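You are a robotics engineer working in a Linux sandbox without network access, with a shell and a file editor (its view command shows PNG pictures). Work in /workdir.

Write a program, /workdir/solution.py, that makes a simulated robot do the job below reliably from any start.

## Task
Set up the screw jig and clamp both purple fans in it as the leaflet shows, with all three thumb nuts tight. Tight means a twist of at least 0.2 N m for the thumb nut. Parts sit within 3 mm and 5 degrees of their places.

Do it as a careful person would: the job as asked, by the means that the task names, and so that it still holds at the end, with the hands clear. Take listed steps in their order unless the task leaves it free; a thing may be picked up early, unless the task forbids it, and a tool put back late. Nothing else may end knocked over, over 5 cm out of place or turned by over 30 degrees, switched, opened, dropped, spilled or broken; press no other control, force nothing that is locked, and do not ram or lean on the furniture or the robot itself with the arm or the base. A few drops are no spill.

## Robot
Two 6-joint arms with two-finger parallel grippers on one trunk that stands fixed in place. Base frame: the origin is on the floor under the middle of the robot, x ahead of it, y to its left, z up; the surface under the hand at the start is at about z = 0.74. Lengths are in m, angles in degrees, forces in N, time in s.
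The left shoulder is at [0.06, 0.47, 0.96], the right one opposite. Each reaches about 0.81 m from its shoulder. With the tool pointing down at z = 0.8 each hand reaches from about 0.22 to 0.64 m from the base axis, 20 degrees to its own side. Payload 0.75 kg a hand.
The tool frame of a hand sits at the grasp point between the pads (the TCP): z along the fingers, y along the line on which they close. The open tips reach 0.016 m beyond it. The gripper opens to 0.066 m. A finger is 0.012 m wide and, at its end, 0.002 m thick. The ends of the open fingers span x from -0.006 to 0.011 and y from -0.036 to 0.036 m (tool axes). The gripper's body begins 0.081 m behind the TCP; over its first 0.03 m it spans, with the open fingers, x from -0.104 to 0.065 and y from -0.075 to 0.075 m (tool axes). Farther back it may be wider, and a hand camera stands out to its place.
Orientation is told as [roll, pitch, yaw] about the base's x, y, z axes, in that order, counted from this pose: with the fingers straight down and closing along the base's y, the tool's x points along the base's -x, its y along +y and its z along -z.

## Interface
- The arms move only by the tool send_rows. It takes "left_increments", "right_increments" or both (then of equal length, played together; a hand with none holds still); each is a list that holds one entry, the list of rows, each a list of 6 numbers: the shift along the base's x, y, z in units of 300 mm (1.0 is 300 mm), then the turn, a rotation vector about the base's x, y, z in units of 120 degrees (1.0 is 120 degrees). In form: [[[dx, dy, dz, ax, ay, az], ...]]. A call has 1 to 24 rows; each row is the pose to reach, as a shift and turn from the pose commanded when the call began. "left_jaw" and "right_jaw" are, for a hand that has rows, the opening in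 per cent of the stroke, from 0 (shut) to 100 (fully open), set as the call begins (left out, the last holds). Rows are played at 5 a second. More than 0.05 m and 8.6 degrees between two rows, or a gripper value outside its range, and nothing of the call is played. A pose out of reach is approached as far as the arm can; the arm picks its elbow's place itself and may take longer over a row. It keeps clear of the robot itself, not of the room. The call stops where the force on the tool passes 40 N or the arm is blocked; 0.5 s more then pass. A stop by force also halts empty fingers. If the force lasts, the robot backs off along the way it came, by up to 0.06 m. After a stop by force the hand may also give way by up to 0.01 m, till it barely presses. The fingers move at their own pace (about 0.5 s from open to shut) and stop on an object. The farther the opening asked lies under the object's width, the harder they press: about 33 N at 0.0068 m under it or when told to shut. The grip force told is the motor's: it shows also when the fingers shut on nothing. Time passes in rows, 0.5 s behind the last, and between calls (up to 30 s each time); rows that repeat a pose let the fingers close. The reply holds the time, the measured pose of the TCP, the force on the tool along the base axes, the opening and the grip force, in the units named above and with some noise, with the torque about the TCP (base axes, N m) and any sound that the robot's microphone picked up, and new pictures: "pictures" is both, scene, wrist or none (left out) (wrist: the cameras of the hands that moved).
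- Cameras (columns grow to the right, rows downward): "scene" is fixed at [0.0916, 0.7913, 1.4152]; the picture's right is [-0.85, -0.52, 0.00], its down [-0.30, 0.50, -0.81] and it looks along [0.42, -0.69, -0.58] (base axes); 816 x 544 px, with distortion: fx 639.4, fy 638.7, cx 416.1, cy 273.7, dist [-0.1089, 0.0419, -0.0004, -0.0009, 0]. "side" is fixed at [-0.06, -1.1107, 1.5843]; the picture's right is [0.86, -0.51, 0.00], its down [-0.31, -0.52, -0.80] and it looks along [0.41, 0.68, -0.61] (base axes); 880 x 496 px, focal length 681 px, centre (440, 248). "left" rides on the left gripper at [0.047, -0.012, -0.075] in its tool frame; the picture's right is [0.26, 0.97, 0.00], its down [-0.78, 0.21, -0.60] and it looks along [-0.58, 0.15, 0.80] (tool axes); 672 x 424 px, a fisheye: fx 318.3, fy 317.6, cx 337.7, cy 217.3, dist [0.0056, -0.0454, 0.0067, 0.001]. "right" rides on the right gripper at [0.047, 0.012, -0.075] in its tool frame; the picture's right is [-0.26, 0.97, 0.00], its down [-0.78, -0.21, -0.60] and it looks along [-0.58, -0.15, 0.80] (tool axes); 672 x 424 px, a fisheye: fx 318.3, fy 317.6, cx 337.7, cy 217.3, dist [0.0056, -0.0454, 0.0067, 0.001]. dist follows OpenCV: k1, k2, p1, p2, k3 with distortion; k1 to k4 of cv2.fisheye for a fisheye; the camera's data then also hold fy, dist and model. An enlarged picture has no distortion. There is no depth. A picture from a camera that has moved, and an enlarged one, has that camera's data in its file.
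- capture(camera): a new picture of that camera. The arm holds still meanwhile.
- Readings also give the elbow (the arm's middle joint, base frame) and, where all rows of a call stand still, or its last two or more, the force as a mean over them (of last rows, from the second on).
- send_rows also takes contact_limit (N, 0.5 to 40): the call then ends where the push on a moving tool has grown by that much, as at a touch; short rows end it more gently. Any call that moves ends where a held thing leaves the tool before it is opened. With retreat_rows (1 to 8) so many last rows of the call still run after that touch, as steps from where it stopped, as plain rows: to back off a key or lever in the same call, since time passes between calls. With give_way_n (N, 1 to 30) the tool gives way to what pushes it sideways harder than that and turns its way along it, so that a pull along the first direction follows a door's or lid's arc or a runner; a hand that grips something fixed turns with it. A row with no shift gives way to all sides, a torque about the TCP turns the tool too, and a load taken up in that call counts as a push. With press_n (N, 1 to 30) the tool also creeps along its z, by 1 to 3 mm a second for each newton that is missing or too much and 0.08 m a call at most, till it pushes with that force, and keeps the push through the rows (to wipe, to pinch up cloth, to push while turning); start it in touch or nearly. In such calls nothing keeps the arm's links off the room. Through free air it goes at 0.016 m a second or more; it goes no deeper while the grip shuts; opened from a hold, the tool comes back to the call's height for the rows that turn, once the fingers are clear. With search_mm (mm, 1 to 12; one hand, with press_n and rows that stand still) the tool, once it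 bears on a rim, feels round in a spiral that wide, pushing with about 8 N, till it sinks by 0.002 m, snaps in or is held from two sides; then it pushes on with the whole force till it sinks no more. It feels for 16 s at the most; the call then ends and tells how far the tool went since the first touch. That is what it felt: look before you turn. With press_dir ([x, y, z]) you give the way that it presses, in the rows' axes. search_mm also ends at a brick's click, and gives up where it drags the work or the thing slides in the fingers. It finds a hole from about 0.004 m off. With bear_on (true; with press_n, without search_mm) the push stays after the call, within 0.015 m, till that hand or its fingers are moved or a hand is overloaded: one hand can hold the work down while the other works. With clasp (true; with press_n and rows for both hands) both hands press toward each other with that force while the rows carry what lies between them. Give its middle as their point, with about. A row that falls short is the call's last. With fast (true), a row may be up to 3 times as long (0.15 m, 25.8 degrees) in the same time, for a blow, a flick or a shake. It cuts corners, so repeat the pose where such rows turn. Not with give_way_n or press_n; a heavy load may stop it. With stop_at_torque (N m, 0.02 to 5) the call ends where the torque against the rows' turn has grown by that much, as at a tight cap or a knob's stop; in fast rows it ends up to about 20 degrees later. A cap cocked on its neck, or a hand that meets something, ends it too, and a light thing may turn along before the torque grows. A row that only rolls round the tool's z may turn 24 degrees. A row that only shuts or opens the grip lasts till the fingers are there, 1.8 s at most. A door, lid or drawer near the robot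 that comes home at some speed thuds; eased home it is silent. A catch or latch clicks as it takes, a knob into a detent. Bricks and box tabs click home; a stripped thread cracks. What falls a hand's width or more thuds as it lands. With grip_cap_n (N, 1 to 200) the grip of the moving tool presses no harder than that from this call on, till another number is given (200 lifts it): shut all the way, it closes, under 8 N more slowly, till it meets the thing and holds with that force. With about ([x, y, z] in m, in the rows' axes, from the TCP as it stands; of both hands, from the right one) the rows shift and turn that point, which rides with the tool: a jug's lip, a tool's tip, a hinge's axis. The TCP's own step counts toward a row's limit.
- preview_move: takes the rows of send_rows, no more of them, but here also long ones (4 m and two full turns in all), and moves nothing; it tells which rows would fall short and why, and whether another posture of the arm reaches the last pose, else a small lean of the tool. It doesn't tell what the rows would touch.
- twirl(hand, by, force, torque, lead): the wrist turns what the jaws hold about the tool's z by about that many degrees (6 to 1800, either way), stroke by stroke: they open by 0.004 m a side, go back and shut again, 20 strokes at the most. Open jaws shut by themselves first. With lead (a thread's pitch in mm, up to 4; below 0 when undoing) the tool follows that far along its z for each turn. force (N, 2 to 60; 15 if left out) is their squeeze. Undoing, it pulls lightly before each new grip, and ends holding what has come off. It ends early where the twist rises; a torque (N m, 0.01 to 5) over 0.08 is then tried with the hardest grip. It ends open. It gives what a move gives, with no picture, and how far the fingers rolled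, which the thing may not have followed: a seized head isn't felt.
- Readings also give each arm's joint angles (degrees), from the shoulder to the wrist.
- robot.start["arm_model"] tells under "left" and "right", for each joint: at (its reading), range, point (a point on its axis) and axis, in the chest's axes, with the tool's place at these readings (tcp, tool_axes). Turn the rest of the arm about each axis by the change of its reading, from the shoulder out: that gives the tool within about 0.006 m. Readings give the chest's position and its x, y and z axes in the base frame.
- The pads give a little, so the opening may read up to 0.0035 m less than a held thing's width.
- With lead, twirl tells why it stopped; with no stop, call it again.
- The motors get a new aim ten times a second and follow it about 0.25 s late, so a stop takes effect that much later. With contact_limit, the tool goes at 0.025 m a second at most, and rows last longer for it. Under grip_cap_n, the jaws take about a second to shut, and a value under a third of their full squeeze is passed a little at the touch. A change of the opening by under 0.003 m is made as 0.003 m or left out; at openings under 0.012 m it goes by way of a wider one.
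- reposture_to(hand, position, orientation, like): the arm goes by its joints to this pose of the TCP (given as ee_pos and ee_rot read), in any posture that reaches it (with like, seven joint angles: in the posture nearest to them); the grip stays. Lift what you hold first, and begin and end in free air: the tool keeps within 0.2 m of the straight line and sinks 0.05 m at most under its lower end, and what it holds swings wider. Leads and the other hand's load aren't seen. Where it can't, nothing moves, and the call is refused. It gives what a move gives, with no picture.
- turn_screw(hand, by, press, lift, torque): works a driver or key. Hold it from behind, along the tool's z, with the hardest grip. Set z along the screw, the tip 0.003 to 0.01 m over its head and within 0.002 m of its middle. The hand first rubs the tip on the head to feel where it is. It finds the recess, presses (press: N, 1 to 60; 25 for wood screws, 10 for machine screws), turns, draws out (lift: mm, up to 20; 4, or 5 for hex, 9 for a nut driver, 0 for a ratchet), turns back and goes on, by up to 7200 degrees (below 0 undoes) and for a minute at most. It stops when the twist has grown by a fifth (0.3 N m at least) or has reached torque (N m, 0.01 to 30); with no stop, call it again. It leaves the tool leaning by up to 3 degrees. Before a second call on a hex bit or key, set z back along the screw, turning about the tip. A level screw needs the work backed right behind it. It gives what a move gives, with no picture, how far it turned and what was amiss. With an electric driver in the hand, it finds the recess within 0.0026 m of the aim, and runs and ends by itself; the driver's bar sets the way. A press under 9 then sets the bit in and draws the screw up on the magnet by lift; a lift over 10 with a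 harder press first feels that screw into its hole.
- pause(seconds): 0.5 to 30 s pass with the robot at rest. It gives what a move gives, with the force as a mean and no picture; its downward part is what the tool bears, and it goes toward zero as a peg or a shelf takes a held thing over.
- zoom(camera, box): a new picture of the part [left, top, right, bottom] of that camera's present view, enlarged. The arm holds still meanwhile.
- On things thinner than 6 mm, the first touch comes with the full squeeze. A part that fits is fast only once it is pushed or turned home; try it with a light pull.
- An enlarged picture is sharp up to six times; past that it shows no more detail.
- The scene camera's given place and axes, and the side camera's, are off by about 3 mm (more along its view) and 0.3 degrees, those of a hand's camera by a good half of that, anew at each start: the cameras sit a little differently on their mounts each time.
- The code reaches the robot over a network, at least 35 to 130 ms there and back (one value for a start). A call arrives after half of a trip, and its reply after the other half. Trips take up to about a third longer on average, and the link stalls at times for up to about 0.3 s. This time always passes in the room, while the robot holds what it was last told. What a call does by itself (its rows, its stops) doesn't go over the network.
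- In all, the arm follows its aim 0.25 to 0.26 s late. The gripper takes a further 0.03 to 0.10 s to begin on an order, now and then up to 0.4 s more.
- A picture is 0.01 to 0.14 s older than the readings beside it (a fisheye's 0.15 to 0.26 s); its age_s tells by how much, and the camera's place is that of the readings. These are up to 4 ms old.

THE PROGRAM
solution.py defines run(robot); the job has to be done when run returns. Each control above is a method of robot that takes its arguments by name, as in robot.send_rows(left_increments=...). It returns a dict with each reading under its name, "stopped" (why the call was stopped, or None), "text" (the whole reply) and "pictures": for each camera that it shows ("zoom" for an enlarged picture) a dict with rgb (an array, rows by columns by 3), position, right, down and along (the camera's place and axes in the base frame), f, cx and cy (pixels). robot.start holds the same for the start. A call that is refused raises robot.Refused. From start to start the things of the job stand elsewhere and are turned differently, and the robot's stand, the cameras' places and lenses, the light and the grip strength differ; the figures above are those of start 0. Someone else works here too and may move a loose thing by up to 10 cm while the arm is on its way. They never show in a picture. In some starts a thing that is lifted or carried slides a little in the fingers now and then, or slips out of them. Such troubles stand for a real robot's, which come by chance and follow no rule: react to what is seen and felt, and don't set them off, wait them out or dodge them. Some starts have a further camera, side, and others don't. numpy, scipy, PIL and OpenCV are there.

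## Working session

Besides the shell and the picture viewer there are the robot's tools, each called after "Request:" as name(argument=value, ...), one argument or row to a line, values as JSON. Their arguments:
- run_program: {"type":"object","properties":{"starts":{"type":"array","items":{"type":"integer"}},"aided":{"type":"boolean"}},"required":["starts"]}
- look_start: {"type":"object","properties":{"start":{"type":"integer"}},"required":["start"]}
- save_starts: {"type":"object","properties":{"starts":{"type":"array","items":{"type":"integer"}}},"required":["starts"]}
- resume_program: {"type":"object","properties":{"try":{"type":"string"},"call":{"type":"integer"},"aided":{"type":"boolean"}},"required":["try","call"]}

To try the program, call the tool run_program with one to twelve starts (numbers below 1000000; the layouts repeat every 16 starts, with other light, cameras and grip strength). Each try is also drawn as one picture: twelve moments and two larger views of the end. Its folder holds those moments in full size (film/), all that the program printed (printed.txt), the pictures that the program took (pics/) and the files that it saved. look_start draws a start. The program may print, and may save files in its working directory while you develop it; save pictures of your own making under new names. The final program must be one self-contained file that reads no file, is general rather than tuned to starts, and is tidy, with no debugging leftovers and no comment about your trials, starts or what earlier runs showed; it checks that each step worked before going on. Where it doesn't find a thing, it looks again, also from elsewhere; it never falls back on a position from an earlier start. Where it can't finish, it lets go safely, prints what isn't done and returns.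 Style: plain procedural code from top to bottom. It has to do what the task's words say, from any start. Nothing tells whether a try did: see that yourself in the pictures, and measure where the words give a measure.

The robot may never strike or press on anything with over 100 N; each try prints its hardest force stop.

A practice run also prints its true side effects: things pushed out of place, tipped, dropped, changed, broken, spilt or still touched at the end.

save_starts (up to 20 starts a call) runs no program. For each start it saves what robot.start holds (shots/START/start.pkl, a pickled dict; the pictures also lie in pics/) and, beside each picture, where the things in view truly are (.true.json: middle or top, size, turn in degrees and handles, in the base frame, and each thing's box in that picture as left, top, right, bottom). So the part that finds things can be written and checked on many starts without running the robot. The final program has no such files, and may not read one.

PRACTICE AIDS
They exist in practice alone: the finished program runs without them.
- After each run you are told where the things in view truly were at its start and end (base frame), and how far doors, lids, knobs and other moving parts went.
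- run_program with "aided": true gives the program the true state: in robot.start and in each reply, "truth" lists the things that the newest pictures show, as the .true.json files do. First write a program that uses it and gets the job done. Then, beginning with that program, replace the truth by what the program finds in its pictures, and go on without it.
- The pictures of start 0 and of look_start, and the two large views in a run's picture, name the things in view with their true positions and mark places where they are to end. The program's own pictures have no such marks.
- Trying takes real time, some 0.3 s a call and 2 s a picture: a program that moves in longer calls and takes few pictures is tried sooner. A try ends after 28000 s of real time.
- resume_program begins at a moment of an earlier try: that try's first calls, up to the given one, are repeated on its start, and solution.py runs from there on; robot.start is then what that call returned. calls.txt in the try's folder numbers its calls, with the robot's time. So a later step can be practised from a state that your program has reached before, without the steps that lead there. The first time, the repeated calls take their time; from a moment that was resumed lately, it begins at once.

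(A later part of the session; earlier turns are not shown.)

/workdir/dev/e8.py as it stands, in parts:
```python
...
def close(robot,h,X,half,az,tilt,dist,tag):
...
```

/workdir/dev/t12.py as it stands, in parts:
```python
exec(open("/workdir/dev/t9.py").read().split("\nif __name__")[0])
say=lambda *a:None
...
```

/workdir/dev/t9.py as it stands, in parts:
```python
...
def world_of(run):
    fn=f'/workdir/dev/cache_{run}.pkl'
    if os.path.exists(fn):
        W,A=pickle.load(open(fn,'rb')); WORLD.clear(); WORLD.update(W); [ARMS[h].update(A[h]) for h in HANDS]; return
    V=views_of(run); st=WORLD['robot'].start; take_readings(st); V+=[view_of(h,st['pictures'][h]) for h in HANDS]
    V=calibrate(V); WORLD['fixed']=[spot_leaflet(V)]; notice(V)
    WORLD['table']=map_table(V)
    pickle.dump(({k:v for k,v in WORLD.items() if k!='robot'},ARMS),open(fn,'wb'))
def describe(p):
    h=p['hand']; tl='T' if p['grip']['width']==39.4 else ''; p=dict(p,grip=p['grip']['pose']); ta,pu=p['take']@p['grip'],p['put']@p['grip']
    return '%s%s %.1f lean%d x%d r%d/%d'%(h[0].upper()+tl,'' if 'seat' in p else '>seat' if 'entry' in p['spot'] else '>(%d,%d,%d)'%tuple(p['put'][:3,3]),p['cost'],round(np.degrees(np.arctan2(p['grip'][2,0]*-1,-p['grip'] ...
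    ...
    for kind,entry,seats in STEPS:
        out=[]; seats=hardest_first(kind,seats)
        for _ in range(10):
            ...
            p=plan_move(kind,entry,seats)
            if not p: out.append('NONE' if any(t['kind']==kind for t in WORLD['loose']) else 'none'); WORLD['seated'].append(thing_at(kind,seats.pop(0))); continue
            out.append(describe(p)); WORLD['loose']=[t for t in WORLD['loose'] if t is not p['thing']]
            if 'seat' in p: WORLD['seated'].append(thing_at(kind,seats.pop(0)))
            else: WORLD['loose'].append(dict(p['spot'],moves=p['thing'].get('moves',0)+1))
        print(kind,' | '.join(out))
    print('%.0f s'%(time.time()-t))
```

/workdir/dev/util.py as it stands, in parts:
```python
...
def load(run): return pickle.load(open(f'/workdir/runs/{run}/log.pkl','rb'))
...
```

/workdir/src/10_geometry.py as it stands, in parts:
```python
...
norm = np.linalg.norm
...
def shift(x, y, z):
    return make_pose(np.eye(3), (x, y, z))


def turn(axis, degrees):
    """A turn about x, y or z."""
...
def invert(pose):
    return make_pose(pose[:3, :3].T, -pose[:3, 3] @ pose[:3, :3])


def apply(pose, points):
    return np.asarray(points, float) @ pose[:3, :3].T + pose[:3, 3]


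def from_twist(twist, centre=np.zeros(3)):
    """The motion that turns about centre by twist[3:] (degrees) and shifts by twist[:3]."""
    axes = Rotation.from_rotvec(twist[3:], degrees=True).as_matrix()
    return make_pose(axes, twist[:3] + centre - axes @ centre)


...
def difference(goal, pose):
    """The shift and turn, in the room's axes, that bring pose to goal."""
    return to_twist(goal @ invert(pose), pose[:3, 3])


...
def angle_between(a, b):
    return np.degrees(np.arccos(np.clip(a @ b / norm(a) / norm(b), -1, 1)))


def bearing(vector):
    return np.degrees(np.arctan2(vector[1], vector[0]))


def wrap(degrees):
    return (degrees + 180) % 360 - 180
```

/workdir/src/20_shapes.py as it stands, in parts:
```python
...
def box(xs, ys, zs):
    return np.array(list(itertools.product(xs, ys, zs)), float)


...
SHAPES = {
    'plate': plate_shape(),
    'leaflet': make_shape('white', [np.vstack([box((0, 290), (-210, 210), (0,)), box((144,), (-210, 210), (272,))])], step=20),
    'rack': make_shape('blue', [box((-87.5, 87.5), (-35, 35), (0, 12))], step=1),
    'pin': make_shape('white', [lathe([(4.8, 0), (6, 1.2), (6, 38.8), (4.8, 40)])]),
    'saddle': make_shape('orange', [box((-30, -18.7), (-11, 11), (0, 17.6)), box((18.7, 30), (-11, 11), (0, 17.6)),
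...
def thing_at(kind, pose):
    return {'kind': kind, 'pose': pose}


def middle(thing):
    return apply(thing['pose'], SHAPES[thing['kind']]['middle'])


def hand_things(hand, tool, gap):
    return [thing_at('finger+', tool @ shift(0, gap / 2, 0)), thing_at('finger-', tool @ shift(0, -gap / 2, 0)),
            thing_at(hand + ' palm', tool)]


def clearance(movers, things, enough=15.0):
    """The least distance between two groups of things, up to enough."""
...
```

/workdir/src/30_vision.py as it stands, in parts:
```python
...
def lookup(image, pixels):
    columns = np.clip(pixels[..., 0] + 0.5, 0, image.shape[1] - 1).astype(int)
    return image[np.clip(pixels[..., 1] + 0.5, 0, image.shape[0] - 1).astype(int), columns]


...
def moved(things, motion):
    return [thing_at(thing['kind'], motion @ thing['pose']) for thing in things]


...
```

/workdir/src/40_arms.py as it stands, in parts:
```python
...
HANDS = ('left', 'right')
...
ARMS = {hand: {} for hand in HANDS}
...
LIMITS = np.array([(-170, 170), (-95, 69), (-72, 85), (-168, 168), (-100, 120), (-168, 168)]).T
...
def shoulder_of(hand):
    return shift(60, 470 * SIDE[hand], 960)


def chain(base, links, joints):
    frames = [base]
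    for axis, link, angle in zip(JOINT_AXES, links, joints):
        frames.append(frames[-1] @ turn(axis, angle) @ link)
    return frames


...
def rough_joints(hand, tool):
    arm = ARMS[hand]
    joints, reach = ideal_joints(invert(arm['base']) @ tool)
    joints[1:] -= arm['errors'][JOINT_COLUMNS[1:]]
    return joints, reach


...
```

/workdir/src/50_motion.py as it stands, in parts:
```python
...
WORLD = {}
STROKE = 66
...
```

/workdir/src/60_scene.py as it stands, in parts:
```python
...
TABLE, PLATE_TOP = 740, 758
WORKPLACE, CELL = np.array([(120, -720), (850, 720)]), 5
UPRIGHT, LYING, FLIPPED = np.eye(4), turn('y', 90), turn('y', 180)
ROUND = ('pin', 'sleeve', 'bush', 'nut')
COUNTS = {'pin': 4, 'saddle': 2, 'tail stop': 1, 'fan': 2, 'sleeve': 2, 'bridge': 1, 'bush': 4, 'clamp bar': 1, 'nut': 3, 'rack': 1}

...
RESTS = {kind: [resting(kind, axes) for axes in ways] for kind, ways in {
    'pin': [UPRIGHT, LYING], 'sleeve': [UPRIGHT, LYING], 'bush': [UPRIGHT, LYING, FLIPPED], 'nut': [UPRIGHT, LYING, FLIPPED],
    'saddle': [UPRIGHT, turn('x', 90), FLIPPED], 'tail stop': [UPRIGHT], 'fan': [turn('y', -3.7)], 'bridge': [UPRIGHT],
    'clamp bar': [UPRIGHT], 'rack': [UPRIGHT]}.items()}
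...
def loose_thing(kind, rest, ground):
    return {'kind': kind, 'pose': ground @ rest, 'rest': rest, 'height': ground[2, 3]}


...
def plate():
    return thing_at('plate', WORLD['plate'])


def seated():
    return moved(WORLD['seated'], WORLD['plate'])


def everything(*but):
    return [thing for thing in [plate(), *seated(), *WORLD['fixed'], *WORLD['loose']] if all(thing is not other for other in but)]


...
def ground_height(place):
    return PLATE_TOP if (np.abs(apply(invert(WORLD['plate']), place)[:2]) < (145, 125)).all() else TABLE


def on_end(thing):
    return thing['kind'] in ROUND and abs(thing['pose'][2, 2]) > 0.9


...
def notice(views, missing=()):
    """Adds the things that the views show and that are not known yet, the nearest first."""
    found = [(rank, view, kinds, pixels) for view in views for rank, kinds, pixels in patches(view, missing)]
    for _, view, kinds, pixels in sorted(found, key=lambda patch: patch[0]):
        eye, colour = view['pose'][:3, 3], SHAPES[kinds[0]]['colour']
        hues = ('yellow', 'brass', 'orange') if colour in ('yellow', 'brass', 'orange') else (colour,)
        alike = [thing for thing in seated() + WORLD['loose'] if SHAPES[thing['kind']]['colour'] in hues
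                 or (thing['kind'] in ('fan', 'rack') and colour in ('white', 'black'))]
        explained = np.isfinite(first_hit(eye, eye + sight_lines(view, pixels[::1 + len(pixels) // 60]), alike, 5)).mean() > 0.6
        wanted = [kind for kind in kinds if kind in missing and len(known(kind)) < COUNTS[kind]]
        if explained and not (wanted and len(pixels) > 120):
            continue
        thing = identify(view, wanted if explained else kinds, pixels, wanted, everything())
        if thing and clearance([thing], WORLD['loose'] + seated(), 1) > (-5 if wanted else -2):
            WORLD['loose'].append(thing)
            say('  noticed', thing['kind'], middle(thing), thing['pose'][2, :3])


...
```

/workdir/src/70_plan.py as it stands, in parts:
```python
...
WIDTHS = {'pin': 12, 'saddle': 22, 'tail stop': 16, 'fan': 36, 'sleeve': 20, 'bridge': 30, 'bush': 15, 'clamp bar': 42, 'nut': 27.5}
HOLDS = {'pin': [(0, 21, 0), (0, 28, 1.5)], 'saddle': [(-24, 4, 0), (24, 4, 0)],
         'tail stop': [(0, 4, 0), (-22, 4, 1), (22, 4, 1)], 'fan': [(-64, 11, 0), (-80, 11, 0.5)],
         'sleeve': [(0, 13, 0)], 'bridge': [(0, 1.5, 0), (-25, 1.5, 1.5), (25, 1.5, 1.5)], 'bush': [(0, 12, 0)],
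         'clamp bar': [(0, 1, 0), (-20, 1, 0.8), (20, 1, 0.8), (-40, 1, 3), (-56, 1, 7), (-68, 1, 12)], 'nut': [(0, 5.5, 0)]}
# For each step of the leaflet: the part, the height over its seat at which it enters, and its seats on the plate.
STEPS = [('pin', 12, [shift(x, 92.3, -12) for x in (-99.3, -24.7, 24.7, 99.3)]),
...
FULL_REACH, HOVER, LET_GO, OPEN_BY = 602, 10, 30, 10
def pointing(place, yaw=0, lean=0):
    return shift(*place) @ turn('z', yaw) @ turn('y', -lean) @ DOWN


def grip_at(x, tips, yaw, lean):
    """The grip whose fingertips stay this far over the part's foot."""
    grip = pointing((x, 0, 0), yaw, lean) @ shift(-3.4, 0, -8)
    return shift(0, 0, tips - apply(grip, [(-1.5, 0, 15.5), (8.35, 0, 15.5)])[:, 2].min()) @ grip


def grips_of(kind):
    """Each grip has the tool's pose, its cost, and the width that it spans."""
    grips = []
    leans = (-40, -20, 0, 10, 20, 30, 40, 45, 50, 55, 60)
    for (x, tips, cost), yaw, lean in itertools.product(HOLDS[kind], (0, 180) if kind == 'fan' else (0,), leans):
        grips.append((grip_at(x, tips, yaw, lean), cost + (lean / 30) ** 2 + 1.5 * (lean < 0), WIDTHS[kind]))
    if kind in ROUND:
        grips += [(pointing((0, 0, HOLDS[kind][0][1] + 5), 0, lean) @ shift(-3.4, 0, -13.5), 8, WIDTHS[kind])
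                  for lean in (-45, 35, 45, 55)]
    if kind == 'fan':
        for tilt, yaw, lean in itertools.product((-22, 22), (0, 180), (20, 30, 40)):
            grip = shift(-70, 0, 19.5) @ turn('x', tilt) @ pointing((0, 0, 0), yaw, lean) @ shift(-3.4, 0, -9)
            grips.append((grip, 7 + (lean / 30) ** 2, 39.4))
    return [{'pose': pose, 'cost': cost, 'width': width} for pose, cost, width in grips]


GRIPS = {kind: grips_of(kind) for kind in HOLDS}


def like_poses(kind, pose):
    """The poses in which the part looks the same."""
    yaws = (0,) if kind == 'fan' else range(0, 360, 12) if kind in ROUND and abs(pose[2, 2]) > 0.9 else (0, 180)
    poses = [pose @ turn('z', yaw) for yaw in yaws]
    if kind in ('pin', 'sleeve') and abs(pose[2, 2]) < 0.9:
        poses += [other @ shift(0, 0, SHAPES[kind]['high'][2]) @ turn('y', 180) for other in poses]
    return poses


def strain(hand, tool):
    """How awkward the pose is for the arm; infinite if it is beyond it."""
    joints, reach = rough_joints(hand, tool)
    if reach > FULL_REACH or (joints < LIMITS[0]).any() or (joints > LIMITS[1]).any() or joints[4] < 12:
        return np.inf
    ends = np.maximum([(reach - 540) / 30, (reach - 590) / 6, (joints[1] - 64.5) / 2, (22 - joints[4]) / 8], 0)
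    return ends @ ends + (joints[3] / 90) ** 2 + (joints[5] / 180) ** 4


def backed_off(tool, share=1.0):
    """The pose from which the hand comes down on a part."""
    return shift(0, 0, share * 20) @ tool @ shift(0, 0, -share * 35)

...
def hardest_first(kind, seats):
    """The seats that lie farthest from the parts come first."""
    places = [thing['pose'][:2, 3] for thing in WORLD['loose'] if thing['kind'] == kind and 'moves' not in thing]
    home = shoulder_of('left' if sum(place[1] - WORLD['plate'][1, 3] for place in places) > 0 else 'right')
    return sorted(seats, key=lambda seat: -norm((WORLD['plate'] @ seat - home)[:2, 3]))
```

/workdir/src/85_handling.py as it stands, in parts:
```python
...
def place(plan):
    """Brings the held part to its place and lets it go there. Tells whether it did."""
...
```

```bash
cd /workdir && python3 - <<'E'
s=open('src/60_scene.py').read()
s=s.replace("""        if thing and clearance([thing], WORLD['loose'] + seated(), 1) > (-5 if wanted else -2):
            WORLD""","""        apart = thing and all(norm(middle(thing) - middle(other)) > 9 for other in WORLD['loose'] + seated())
        if apart and clearance([thing], WORLD['loose'] + seated(), 1) > (-5 if wanted else -2):
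            WORLD""")
open('src/60_scene.py','w').write(s)
s=open('src/70_plan.py').read()
head=s[:s.index("def grips_of(")].replace("ROUND = ('pin', 'sleeve', 'bush', 'nut')\n","")
head=head.replace("# For each step of the leaflet","""# Holds in which a part can be turned over by a quarter: height, yaw, the tool's mean lean, and the width between the fingers.
TURNING = {'pin': [(26, 0, 45, 12)], 'sleeve': [(18, 0, 45, 20)], 'bush': [(16, 0, 45, 15), (11.5, 0, 135, 15)],
           'nut': [(10.5, 0, 45, 27.5), (7.5, 0, 135, 27.5)], 'saddle': [(9.5, 90, 45, 60), (8, 90, 135, 60)]}
# For each step of the leaflet""")
body='''def grips_of(kind):
    """Each grip has its hand, the tool's pose, its cost, and the width that it spans."""
    grips = []
    leans = (-40, -20, 0, 10, 20, 30, 40, 45, 50, 55, 60)
    for (x, tips, cost), yaw, lean in itertools.product(HOLDS[kind], (0, 180) if kind == 'fan' else (0,), leans):
        grips.append((grip_at(x, tips, yaw, lean), cost + (lean / 30) ** 2 + 1.5 * (lean < 0), WIDTHS[kind]))
    for (height, yaw, lean, width), sign, more in itertools.product(TURNING.get(kind, ()), (-1, 1), (-10, 0, 10)):
        grips.append((pointing((0, 0, height), yaw, sign * (lean + more)) @ shift(-3.4, 0, -13), 8 + width / 5 * (yaw > 0), width))
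    if kind == 'fan':
        for tilt, yaw, lean in itertools.product((-22, 22), (0, 180), (20, 30, 40)):
            grip = shift(-70, 0, 19.5) @ turn('x', tilt) @ pointing((0, 0, 0), yaw, lean) @ shift(-3.4, 0, -9)
            grips.append((grip, 7 + (lean / 30) ** 2, 39.4))
    return [{'hand': hand, 'pose': pose, 'cost': cost, 'width': width} for hand in HANDS for pose, cost, width in grips]


GRIPS = {kind: grips_of(kind) for kind in HOLDS}


def like_poses(kind, pose, step=12):
    """The poses in which the part looks the same."""
    yaws = (0,) if kind == 'fan' else range(0, 360, step) if on_end(thing_at(kind, pose)) else (0, 180)
    poses = [pose @ turn('z', yaw) for yaw in yaws]
    if kind in ('pin', 'sleeve') and abs(pose[2, 2]) < 0.9:
        poses += [other @ shift(0, 0, SHAPES[kind]['high'][2]) @ turn('y', 180) for other in poses]
    return poses


def strain(hand, tool):
    """How awkward the pose is for the arm; infinite if it is beyond it."""
    joints, reach = rough_joints(hand, tool)
    if reach > FULL_REACH or (joints < LIMITS[0]).any() or (joints > LIMITS[1]).any() or joints[4] < 12:
        return np.inf
    ends = np.maximum([(reach - 540) / 30, (reach - 590) / 6, (joints[1] - 64.5) / 2, (22 - joints[4]) / 8], 0)
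    return ends @ ends + (joints[3] / 90) ** 2 + (joints[5] / 180) ** 4


def backed_off(tool, share=1.0):
    """The pose from which the hand comes down on a part."""
    return shift(0, 0, share * 20) @ tool @ shift(0, 0, -share * 35)


def opening(width):
    return min(width + OPEN_BY, STROKE)


def room_for(hand, tool, gap, things):
    """How far the hand stays from these things; the fingertips may come closer to the table and the plate."""
    shapes = hand_things(hand, tool, gap)
    lows = [apply(shape['pose'], SHAPES[shape['kind']]['cloud'])[:, 2].min() - TABLE for shape in shapes]
    return min(lows[2] - 3, 4 * lows[0] + 4, 4 * lows[1] + 4, clearance(shapes, things, 8))


def crowding(place, grip, stance, taking):
    """The cost of working in this stance, for lack of room or of reach on the way in and out."""
    hand, tool, others = grip['hand'], stance['pose'] @ grip['pose'], place['others']
    above = shift(0, 0, place['entry'] + HOVER) @ tool
    empty = [tool] + [backed_off(tool, share) if taking else shift(0, 0, share * LET_GO) @ tool for share in (0.5, 1)]
    cost, room = max(strain(hand, above) - strain(hand, tool), 0) + 0.1 * strain(hand, empty[2]), 8
    if stance['askew']:
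        room = min(clearance([thing_at(place['kind'], stance['pose'])], others, 8),
                   room_for(hand, tool, STROKE, [thing_at(place['kind'], place['pose'])]) - 1)
    for pose, gap in [(pose, stance['gap']) for pose in empty] + [(above, grip['width'])]:
        if cost < np.inf and room > place['least room']:
            room = min(room, room_for(hand, pose, gap, others))
    return cost + (max(6 - room, 0) / 2.5) ** 2 if room > place['least room'] else np.inf


def station(kind, pose, entry, others, grips, thorough=False):
    """A place where a part is taken or put, with the stances in which each grip reaches it, the easiest first.

    A thorough station also lets a long part be taken askew: it swings into line as the fingers close.
    """
    options, likes = {}, like_poses(kind, pose, 4 if thorough else 12)
    swings = (0, -15, 15, -25, 25, -35, 35) if thorough and not entry and kind not in ROUND else (0,)
    for number, grip in enumerate(grips):
        stances = []
        for like, swing in itertools.product(likes if norm((pose - shoulder_of(grip['hand']))[:2, 3]) < 850 else [], swings):
            if (like @ grip['pose'])[2, 2] < -0.45:
                like = from_twist(np.eye(6)[5] * swing, apply(like @ grip['pose'], (3.4, 0, 8))) @ like if swing else like
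                cost = strain(grip['hand'], like @ grip['pose']) + (10 + abs(swing) / 5 if swing else 0)
                stances.append({'cost': cost, 'pose': like, 'askew': swing != 0, 'gap': STROKE if swing else opening(grip['width'])})
        stances = sorted((stance for stance in stances if stance['cost'] < np.inf), key=lambda stance: stance['cost'])
        if stances:
            options[number] = stances
    return {'kind': kind, 'pose': pose, 'entry': entry, 'others': others, 'grips': grips, 'options': options, 'checked': {},
            'least room': 0 if thorough else 1}


def best_stance(place, number, taking):
    """The cheapest stance in which a grip takes the part from a station, or puts it there."""
    if (number, taking) not in place['checked']:
        best = {'cost': np.inf}
        for stance in place['options'].get(number, ()):
            if stance['cost'] < best['cost'] and (taking or not stance['askew']):
                cost = stance['cost'] + crowding(place, place['grips'][number], stance, taking)
                best = dict(stance, cost=cost) if cost < best['cost'] else best
        place['checked'][number, taking] = best
    return place['checked'][number, taking]


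def plan_carry(source, goal, limit):
    """The cheapest way to carry a part from one station to another, if it costs less than the limit."""
    grips, plan = source['grips'], None
    bounds = {number: grips[number]['cost'] + 0.5 * stances[0]['cost'] + goal['options'][number][0]['cost']
              for number, stances in source['options'].items() if number in goal['options']}
    for number in sorted(bounds, key=bounds.get):
        if bounds[number] >= limit:
            break
        put = best_stance(goal, number, False)
        take = best_stance(source, number, True) if put['cost'] < np.inf else put
        if grips[number]['cost'] + 0.5 * take['cost'] + put['cost'] < limit:
            limit = grips[number]['cost'] + 0.5 * take['cost'] + put['cost']
            plan = {'cost': limit, 'grip': grips[number], 'number': number, 'take': take, 'put': put['pose']}
    return plan


def best_grips(place, count, taking):
    """The cheapest grips at a station, each with the cost of its stance added."""
    grips, best = place['grips'], []
    for number in sorted(place['options'], key=lambda number: grips[number]['cost'] + place['options'][number][0]['cost']):
        cost = grips[number]['cost'] + best_stance(place, number, taking)['cost']
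        if cost < np.inf:
            best.append(dict(grips[number], cost=cost))
        if len(best) == count:
            break
    return best


def is_free(spot, others):
    """Whether a part can be set down there: on the bare table or the plate, and clear of the other things."""
    shape = SHAPES[spot['kind']]
    half = (shape['high'] - shape['middle']) * (0.8, 0.5, 0) + 15
    foot = apply(spot['pose'], shape['middle'] + box(np.linspace(-1, 1, 7), (-1, 0, 1), (0,)) * half)
    if spot['height'] == TABLE:
        ground = lookup(WORLD['table'], (foot[:, :2] - WORKPLACE[0]) / CELL).all()
    else:
        ground = (np.abs(apply(invert(WORLD['plate']), foot)[:, :2]) < (145, 86)).all()
    return ground and clearance([spot], others[1:], 12) >= 12 and clearance(moved([spot], shift(0, 0, 9)), others[:1], 8) >= 8


def stopovers(kind, rest, others, near, *grip_sets):
    """Free spots for a part near a place, first those that suit one grip of each set."""
    yaws = (0,) if on_end(thing_at(kind, rest)) else range(0, 360, 15)
    x, y, yaw = (values.ravel() for values in np.meshgrid(range(210, 640, 10), range(-440, 441, 20), yaws))
    costs = 0.003 * np.hypot(x - near[0], y - near[1])
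    for grips in grip_sets:
        options = [np.full(len(x), np.inf)]
        for grip, like in itertools.product(grips, like_poses(kind, rest)):
            tool, shoulder = like @ grip['pose'], shoulder_of(grip['hand'])[:3, 3]
            wrist = apply(tool, (0, 0, -200))
            flat = complex(*wrist[:2]) * np.exp(1j * np.radians(yaw)) + x + 1j * y - complex(*shoulder[:2])
            reach = np.hypot(np.abs(flat), wrist[2] + TABLE - shoulder[2])
            askew = wrap(yaw + bearing(tool[:3, 1]) - 90 - np.angle(flat, deg=True))
            if tool[2, 2] < -0.45:
                options.append(grip['cost'] + (np.maximum(np.abs(reach - 430) - 100, 0) / 30) ** 2 + (askew / 90) ** 2)
        costs = costs + np.min(options, 0)
    found = []
    on_plate = (np.abs(apply(invert(WORLD['plate']), np.c_[x, y, 0 * x])[:, :2]) < (145, 125)).all(1)
    costs[on_plate & (len(yaws) > 1)] = np.inf
    for i in np.argsort(costs)[:min(8000, np.isfinite(costs).sum())]:
        spot = loose_thing(kind, rest, shift(x[i], y[i], ground_height((x[i], y[i], TABLE))) @ turn('z', yaw[i]))
        if all(norm(difference(spot['pose'], other)) > 35 for other in found) and is_free(spot, others):
            found.append(spot['pose'])
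            yield spot


def source_of(thing, thorough):
    """The station at which a loose thing is taken. Grips that have failed on it cost more."""
    failed = thing.get('failed', ())
    grips = [dict(grip, cost=grip['cost'] + 5 * failed.count(number) + 3 * len(failed))
             for number, grip in enumerate(GRIPS[thing['kind']])]
    return station(thing['kind'], thing['pose'], thing.get('entry', 0), everything(thing), grips, thorough)


def plan_filling(things, entry, seats, thorough):
    """The next move towards filling the first of these seats: straight there, or by way of one stopover."""
    kind, sources = things[0]['kind'], [source_of(thing, thorough) for thing in things]
    put = WORLD['plate'] @ seats[0]
    leaving = [thing for thing in things if 'entry' in thing or clearance([thing], [thing_at(kind, put)], 3) < 3]
    goal = station(kind, put, entry, everything(*leaving), GRIPS[kind], thorough)
    best, limit = None, np.inf
    for thing, source in zip(things, sources):
        plan = plan_carry(source, goal, limit)
        if plan:
            best, limit = dict(plan, thing=thing, seat=seats[0], entry=entry), plan['cost']
    pairs = [pair for pair in zip(things, sources) if limit > 7 and best_grips(pair[1], 1, True)]
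    for thing, source in sorted(pairs, key=lambda pair: norm((pair[0]['pose'] - put)[:3, 3]))[:2]:
        spare = [dict(loose_thing(kind, UPRIGHT, WORLD['plate'] @ seat), entry=entry) for seat in seats[1:]]
        spare = [spot for spot in spare if kind != 'nut' and 'entry' not in thing and clearance([spot], WORLD['loose'], 3) >= 3]
        free = stopovers(kind, RESTS[kind][0], everything(thing), put[:3, 3], best_grips(source, 6, True), best_grips(goal, 6, False))
        for count, spot in enumerate(itertools.chain(spare, free)):
            if count > (6 if best else 25):
                break
            between = station(kind, spot['pose'], spot.get('entry', 0), everything(thing), GRIPS[kind])
            extra = 3 + 4 * thing.get('moves', 0) + 1.5 * ('entry' in spot)
            second = plan_carry(between, goal, limit - extra)
            first = second and plan_carry(source, between, limit - extra - second['cost'])
            if first:
                limit = first['cost'] + second['cost'] + extra
                best = dict(first, thing=thing, spot=spot, entry=spot.get('entry', 0), cost=limit)
    return best


def plan_easing(thing):
    """A move that brings a thing nearer the middle of the table, and upright or a quarter turn nearer to that."""
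    kind, source = thing['kind'], source_of(thing, True)
    for rest in RESTS[kind][:2]:
        spots = stopovers(kind, rest, everything(thing), (380, 0.3 * thing['pose'][1, 3]), best_grips(source, 8, True))
        for spot in itertools.islice(spots, 25):
            plan = plan_carry(source, station(kind, spot['pose'], 0, everything(thing), GRIPS[kind]), np.inf)
            if plan and (angle_between(spot['pose'][2, :3], thing['pose'][2, :3]) > 20 or norm(middle(spot) - middle(thing)) > 40):
                return dict(plan, thing=thing, spot=spot, entry=0)
    return None


def plan_move(kind, entry, seats):
    """The next move towards filling these seats. Those that lie farthest from the parts come first."""
    things = [thing for thing in WORLD['loose'] if thing['kind'] == kind]
    side = sum(thing['pose'][1, 3] - WORLD['plate'][1, 3] for thing in things if 'moves' not in thing)
    home = shoulder_of('left' if side > 0 else 'right')
    seats = sorted(seats, key=lambda seat: -norm((WORLD['plate'] @ seat - home)[:2, 3]))
    for first in range(len(seats) if things else 0):
        plans = [plan_filling(things, entry, seats[first:], False)]
        if not plans[0] or plans[0]['cost'] > 30:
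            plans.append(plan_filling(things, entry, seats[first:], True))
        if any(plans):
            return min(filter(None, plans), key=lambda plan: plan['cost'])
    return next(filter(None, map(plan_easing, sorted(things, key=lambda thing: thing.get('moves', 0)))), None)
'''
open('src/70_plan.py','w').write(head+body)
s=open('dev/t9.py').read()
s=s.replace("""    h=p['hand']; tl='T' if p['grip']['width']==39.4 else ''; p=dict(p,grip=p['grip']['pose']); ta,pu=p['take']@p['grip'],p['put']@p['grip']""","""    h=p['grip']['hand']; tl=('T' if p['grip']['width']==39.4 else '')+('A' if p['take']['askew'] else ''); p=dict(p,grip=p['grip']['pose']); ta,pu=p['take']['pose']@p['grip'],p['put']@p['grip']""")
s=s.replace("out=[]; seats=hardest_first(kind,seats)","out=[]; seats=list(seats); t1=time.time()").replace("WORLD['seated'].append(thing_at(kind,seats.pop(0)))\n            else","WORLD['seated'].append(thing_at(kind,p['seat'])); seats=[q for q in seats if q is not p['seat']]\n            else")
s=s.replace("print(kind,' | '.join(out))","print(kind,' | '.join(out),'(%.0f s)'%(time.time()-t1))")
s=s.replace("[ARMS[h].update(A[h]) for h in HANDS]; return","[ARMS[h].update(A[h],held=None) for h in HANDS]; WORLD.update(lost=[],drift=0); [t.update(rest=RESTS['nut'][0]) for t in WORLD['loose'] if t['kind']=='nut']; return")
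open('dev/t9.py','w').write(s)
E
(python3 dev/t9.py 011_start3 011_start4 > /tmp/a.txt 2>&1 &  python3 dev/t9.py 011_start8 011_start14 > /tmp/b.txt 2>&1; wait); cat /tmp/a.txt /tmp/b.txt | cut -c1-330
```

```text
===== 011_start3
pin R 1.9 lean40 x0 r524/539 | R 3.8 lean45 x0 r560/566 | R 10.8 lean55 x0 r566/572 | L 4.9 lean50 x0 r469/571 (5 s)
saddle R 2.6 lean30 x-24 r405/561 | R 0.8 lean10 x-24 r347/528 (0 s)
tail stop R 1.1 lean10 x0 r526/554 (0 s)
fan L>seat 16.7 lean45 x-80 r444/568 | R 6.4 lean45 x-80 r579/483 | L 5.8 lean40 x-80 r466/575 (4 s)
sleeve R 3.2 lean40 x0 r517/564 | R 0.0 lean0 x0 r340/532 (1 s)
bridge R 1.1 lean20 x0 r492/559 (0 s)
bush R 4.2 lean40 x0 r555/539 | L 6.7 lean50 x0 r540/570 | L 3.1 lean30 x0 r435/543 | L 3.2 lean30 x0 r445/534 (4 s)
clamp bar none (0 s)
nut R 2.6 lean45 x0 r542/548 | L 0.4 lean20 x0 r516/530 | R 0.0 lean0 x0 r380/536 (1 s)
14 s
===== 011_start4
pin L 2.3 lean40 x0 r533/555 | L 1.3 lean30 x0 r456/532 | L 0.2 lean10 x0 r376/546 | L 0.0 lean0 x0 r253/522 (2 s)
saddle R 3.6 lean40 x-24 r484/561 | R 0.8 lean10 x-24 r396/546 (0 s)
tail stop R 1.7 lean20 x0 r426/549 (0 s)
fan L>(330,49,742) 17.6 lean10 x-64 r549/526 | RT 14.1 lean40 x-70 r383/562 | none (5 s)
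sleeve R 4.6 lean40 x0 r534/581 | R 0.1 lean10 x0 r330/514 (1 s)
bridge R 1.8 lean30 x0 r424/556 (0 s)
bush L>(340,60,740) 7.0 lean0 x0 r304/487 | R 4.0 lean40 x0 r524/541 | L>(340,60,740) 6.8 lean0 x0 r380/487 | R 3.8 lean30 x0 r506/563 | L 3.6 lean30 x0 r484/558 | L 3.6 lean30 x0 r446/555 (13 s)
clamp bar R>(310,-40,740) 4.2 lean0 x0 r505/507 | L 1.2 lean30 x0 r468/542 (1 s)
nut R 3.4 lean45 x0 r540/566 | R 3.2 lean45 x0 r438/561 | R 0.2 lean10 x0 r285/518 (1 s)
23 s
===== 011_start8
pin L 2.1 lean40 x0 r529/545 | R 1.0 lean30 x0 r540/542 | L 0.6 lean20 x0 r368/547 | none (2 s)
saddle R 0.9 lean10 x-24 r333/550 | R 0.6 lean0 x24 r353/514 (0 s)
tail stop none (0 s)
fan L>(497,92,742) 9.1 lean10 x-64 r551/524 | R 5.9 lean30 x-80 r568/584 | L>(497,92,742) 6.7 lean10 x-64 r548/524 | R 3.5 lean30 x-80 r568/465 (10 s)
sleeve R 1.5 lean30 x0 r492/556 | R 0.0 lean0 x0 r338/442 (1 s)
bridge R 0.1 lean10 x0 r487/517 (0 s)
bush R 4.6 lean40 x0 r573/489 | L>(370,40,740) 5.4 lean0 x0 r485/535 | R 2.4 lean20 x0 r527/528 | L>(330,20,740) 5.1 lean0 x0 r456/531 | R 2.1 lean10 x0 r527/469 | none (24 s)
clamp bar R 0.6 lean20 x0 r412/545 (0 s)
nut R 1.6 lean30 x0 r505/557 | R 0.5 lean20 x0 r387/535 | R 0.0 lean0 x0 r285/447 (1 s)
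37 s
===== 011_start14
pin L>(410,80,740) 6.7 lean0 x0 r415/528 | R 3.7 lean45 x0 r529/570 | L 8.1 lean50 x0 r540/575 | L 3.4 lean45 x0 r399/557 | none (8 s)
saddle R>(370,20,740) 3.7 lean0 x-24 r444/544 | L 0.7 lean0 x-24 r533/542 | R 1.7 lean20 x-24 r526/558 (3 s)
tail stop R 3.2 lean30 x0 r524/569 (0 s)
fan L 7.5 lean45 x-80 r401/578 | none (1 s)
sleeve R>(370,40,740) 3.2 lean10 x0 r350/545 | L 0.0 lean0 x0 r537/524 | R 0.5 lean10 x0 r344/550 (4 s)
bridge R 3.9 lean40 x0 r455/573 (0 s)
bush L 3.2 lean30 x0 r470/550 | L 3.2 lean30 x0 r384/540 | L 2.1 lean10 x0 r302/532 | L 5.9 lean45 x0 r576/497 (3 s)
clamp bar R>(390,-60,740) 13.7 lean0 x0 r547/510 | L 10.4 lean50 x-40 r448/583 (2 s)
nut L 6.5 lean50 x0 r577/544 | R 6.0 lean55 x0 r532/579 | none (0 s)
20 s
```

```bash
cd /workdir && python3 - <<'E'
s=open('dev/t9.py').read()
s=s.replace("""    fn=f'/workdir/dev/cache_{run}.pkl'
""","""    fn=(sorted(glob.glob(f'/workdir/runs/{run}/snap_*.pkl'))+[f'/workdir/dev/cache_{run}.pkl'])[0]
""").replace("W,A=pickle.load(open(fn,'rb'));","W,A=pickle.load(open(fn,'rb'))[:2];")
open('dev/t9.py','w').write(s)
E
(python3 dev/t9.py 014_start3 > /tmp/a.txt 2>&1 &  python3 dev/t9.py 014_start8 > /tmp/b.txt 2>&1; wait); cat /tmp/a.txt /tmp/b.txt | cut -c1-330 | grep "==\|pin\|tail\|fan\|clamp\|Err\|File"
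```

```text
===== 014_start3
pin R 2.0 lean40 x0 r527/539 | R 3.9 lean45 x0 r562/566 | R 10.7 lean55 x0 r566/572 | L 5.0 lean50 x0 r456/571 (4 s)
tail stop R 1.1 lean10 x0 r526/555 (0 s)
fan L>seat 16.7 lean45 x-80 r444/567 | R 6.5 lean45 x-80 r580/484 | L 5.8 lean40 x-80 r464/575 (2 s)
clamp bar R 21.5 lean55 x-56 r463/586 (0 s)
===== 014_start8
pin L 2.0 lean40 x0 r533/540 | R 1.0 lean30 x0 r542/543 | L 0.5 lean20 x0 r366/541 | L 7.5 lean50 x0 r581/521 (3 s)
tail stop RA 17.3 lean45 x0 r584/400 (1 s)
fan L>(497,92,742) 9.1 lean10 x-64 r544/517 | R 5.9 lean30 x-80 r570/584 | L>(524,154,742) 6.5 lean10 x-64 r542/543 | L 3.2 lean40 x-64 r561/566 (6 s)
clamp bar R 0.6 lean20 x0 r410/545 (0 s)
```

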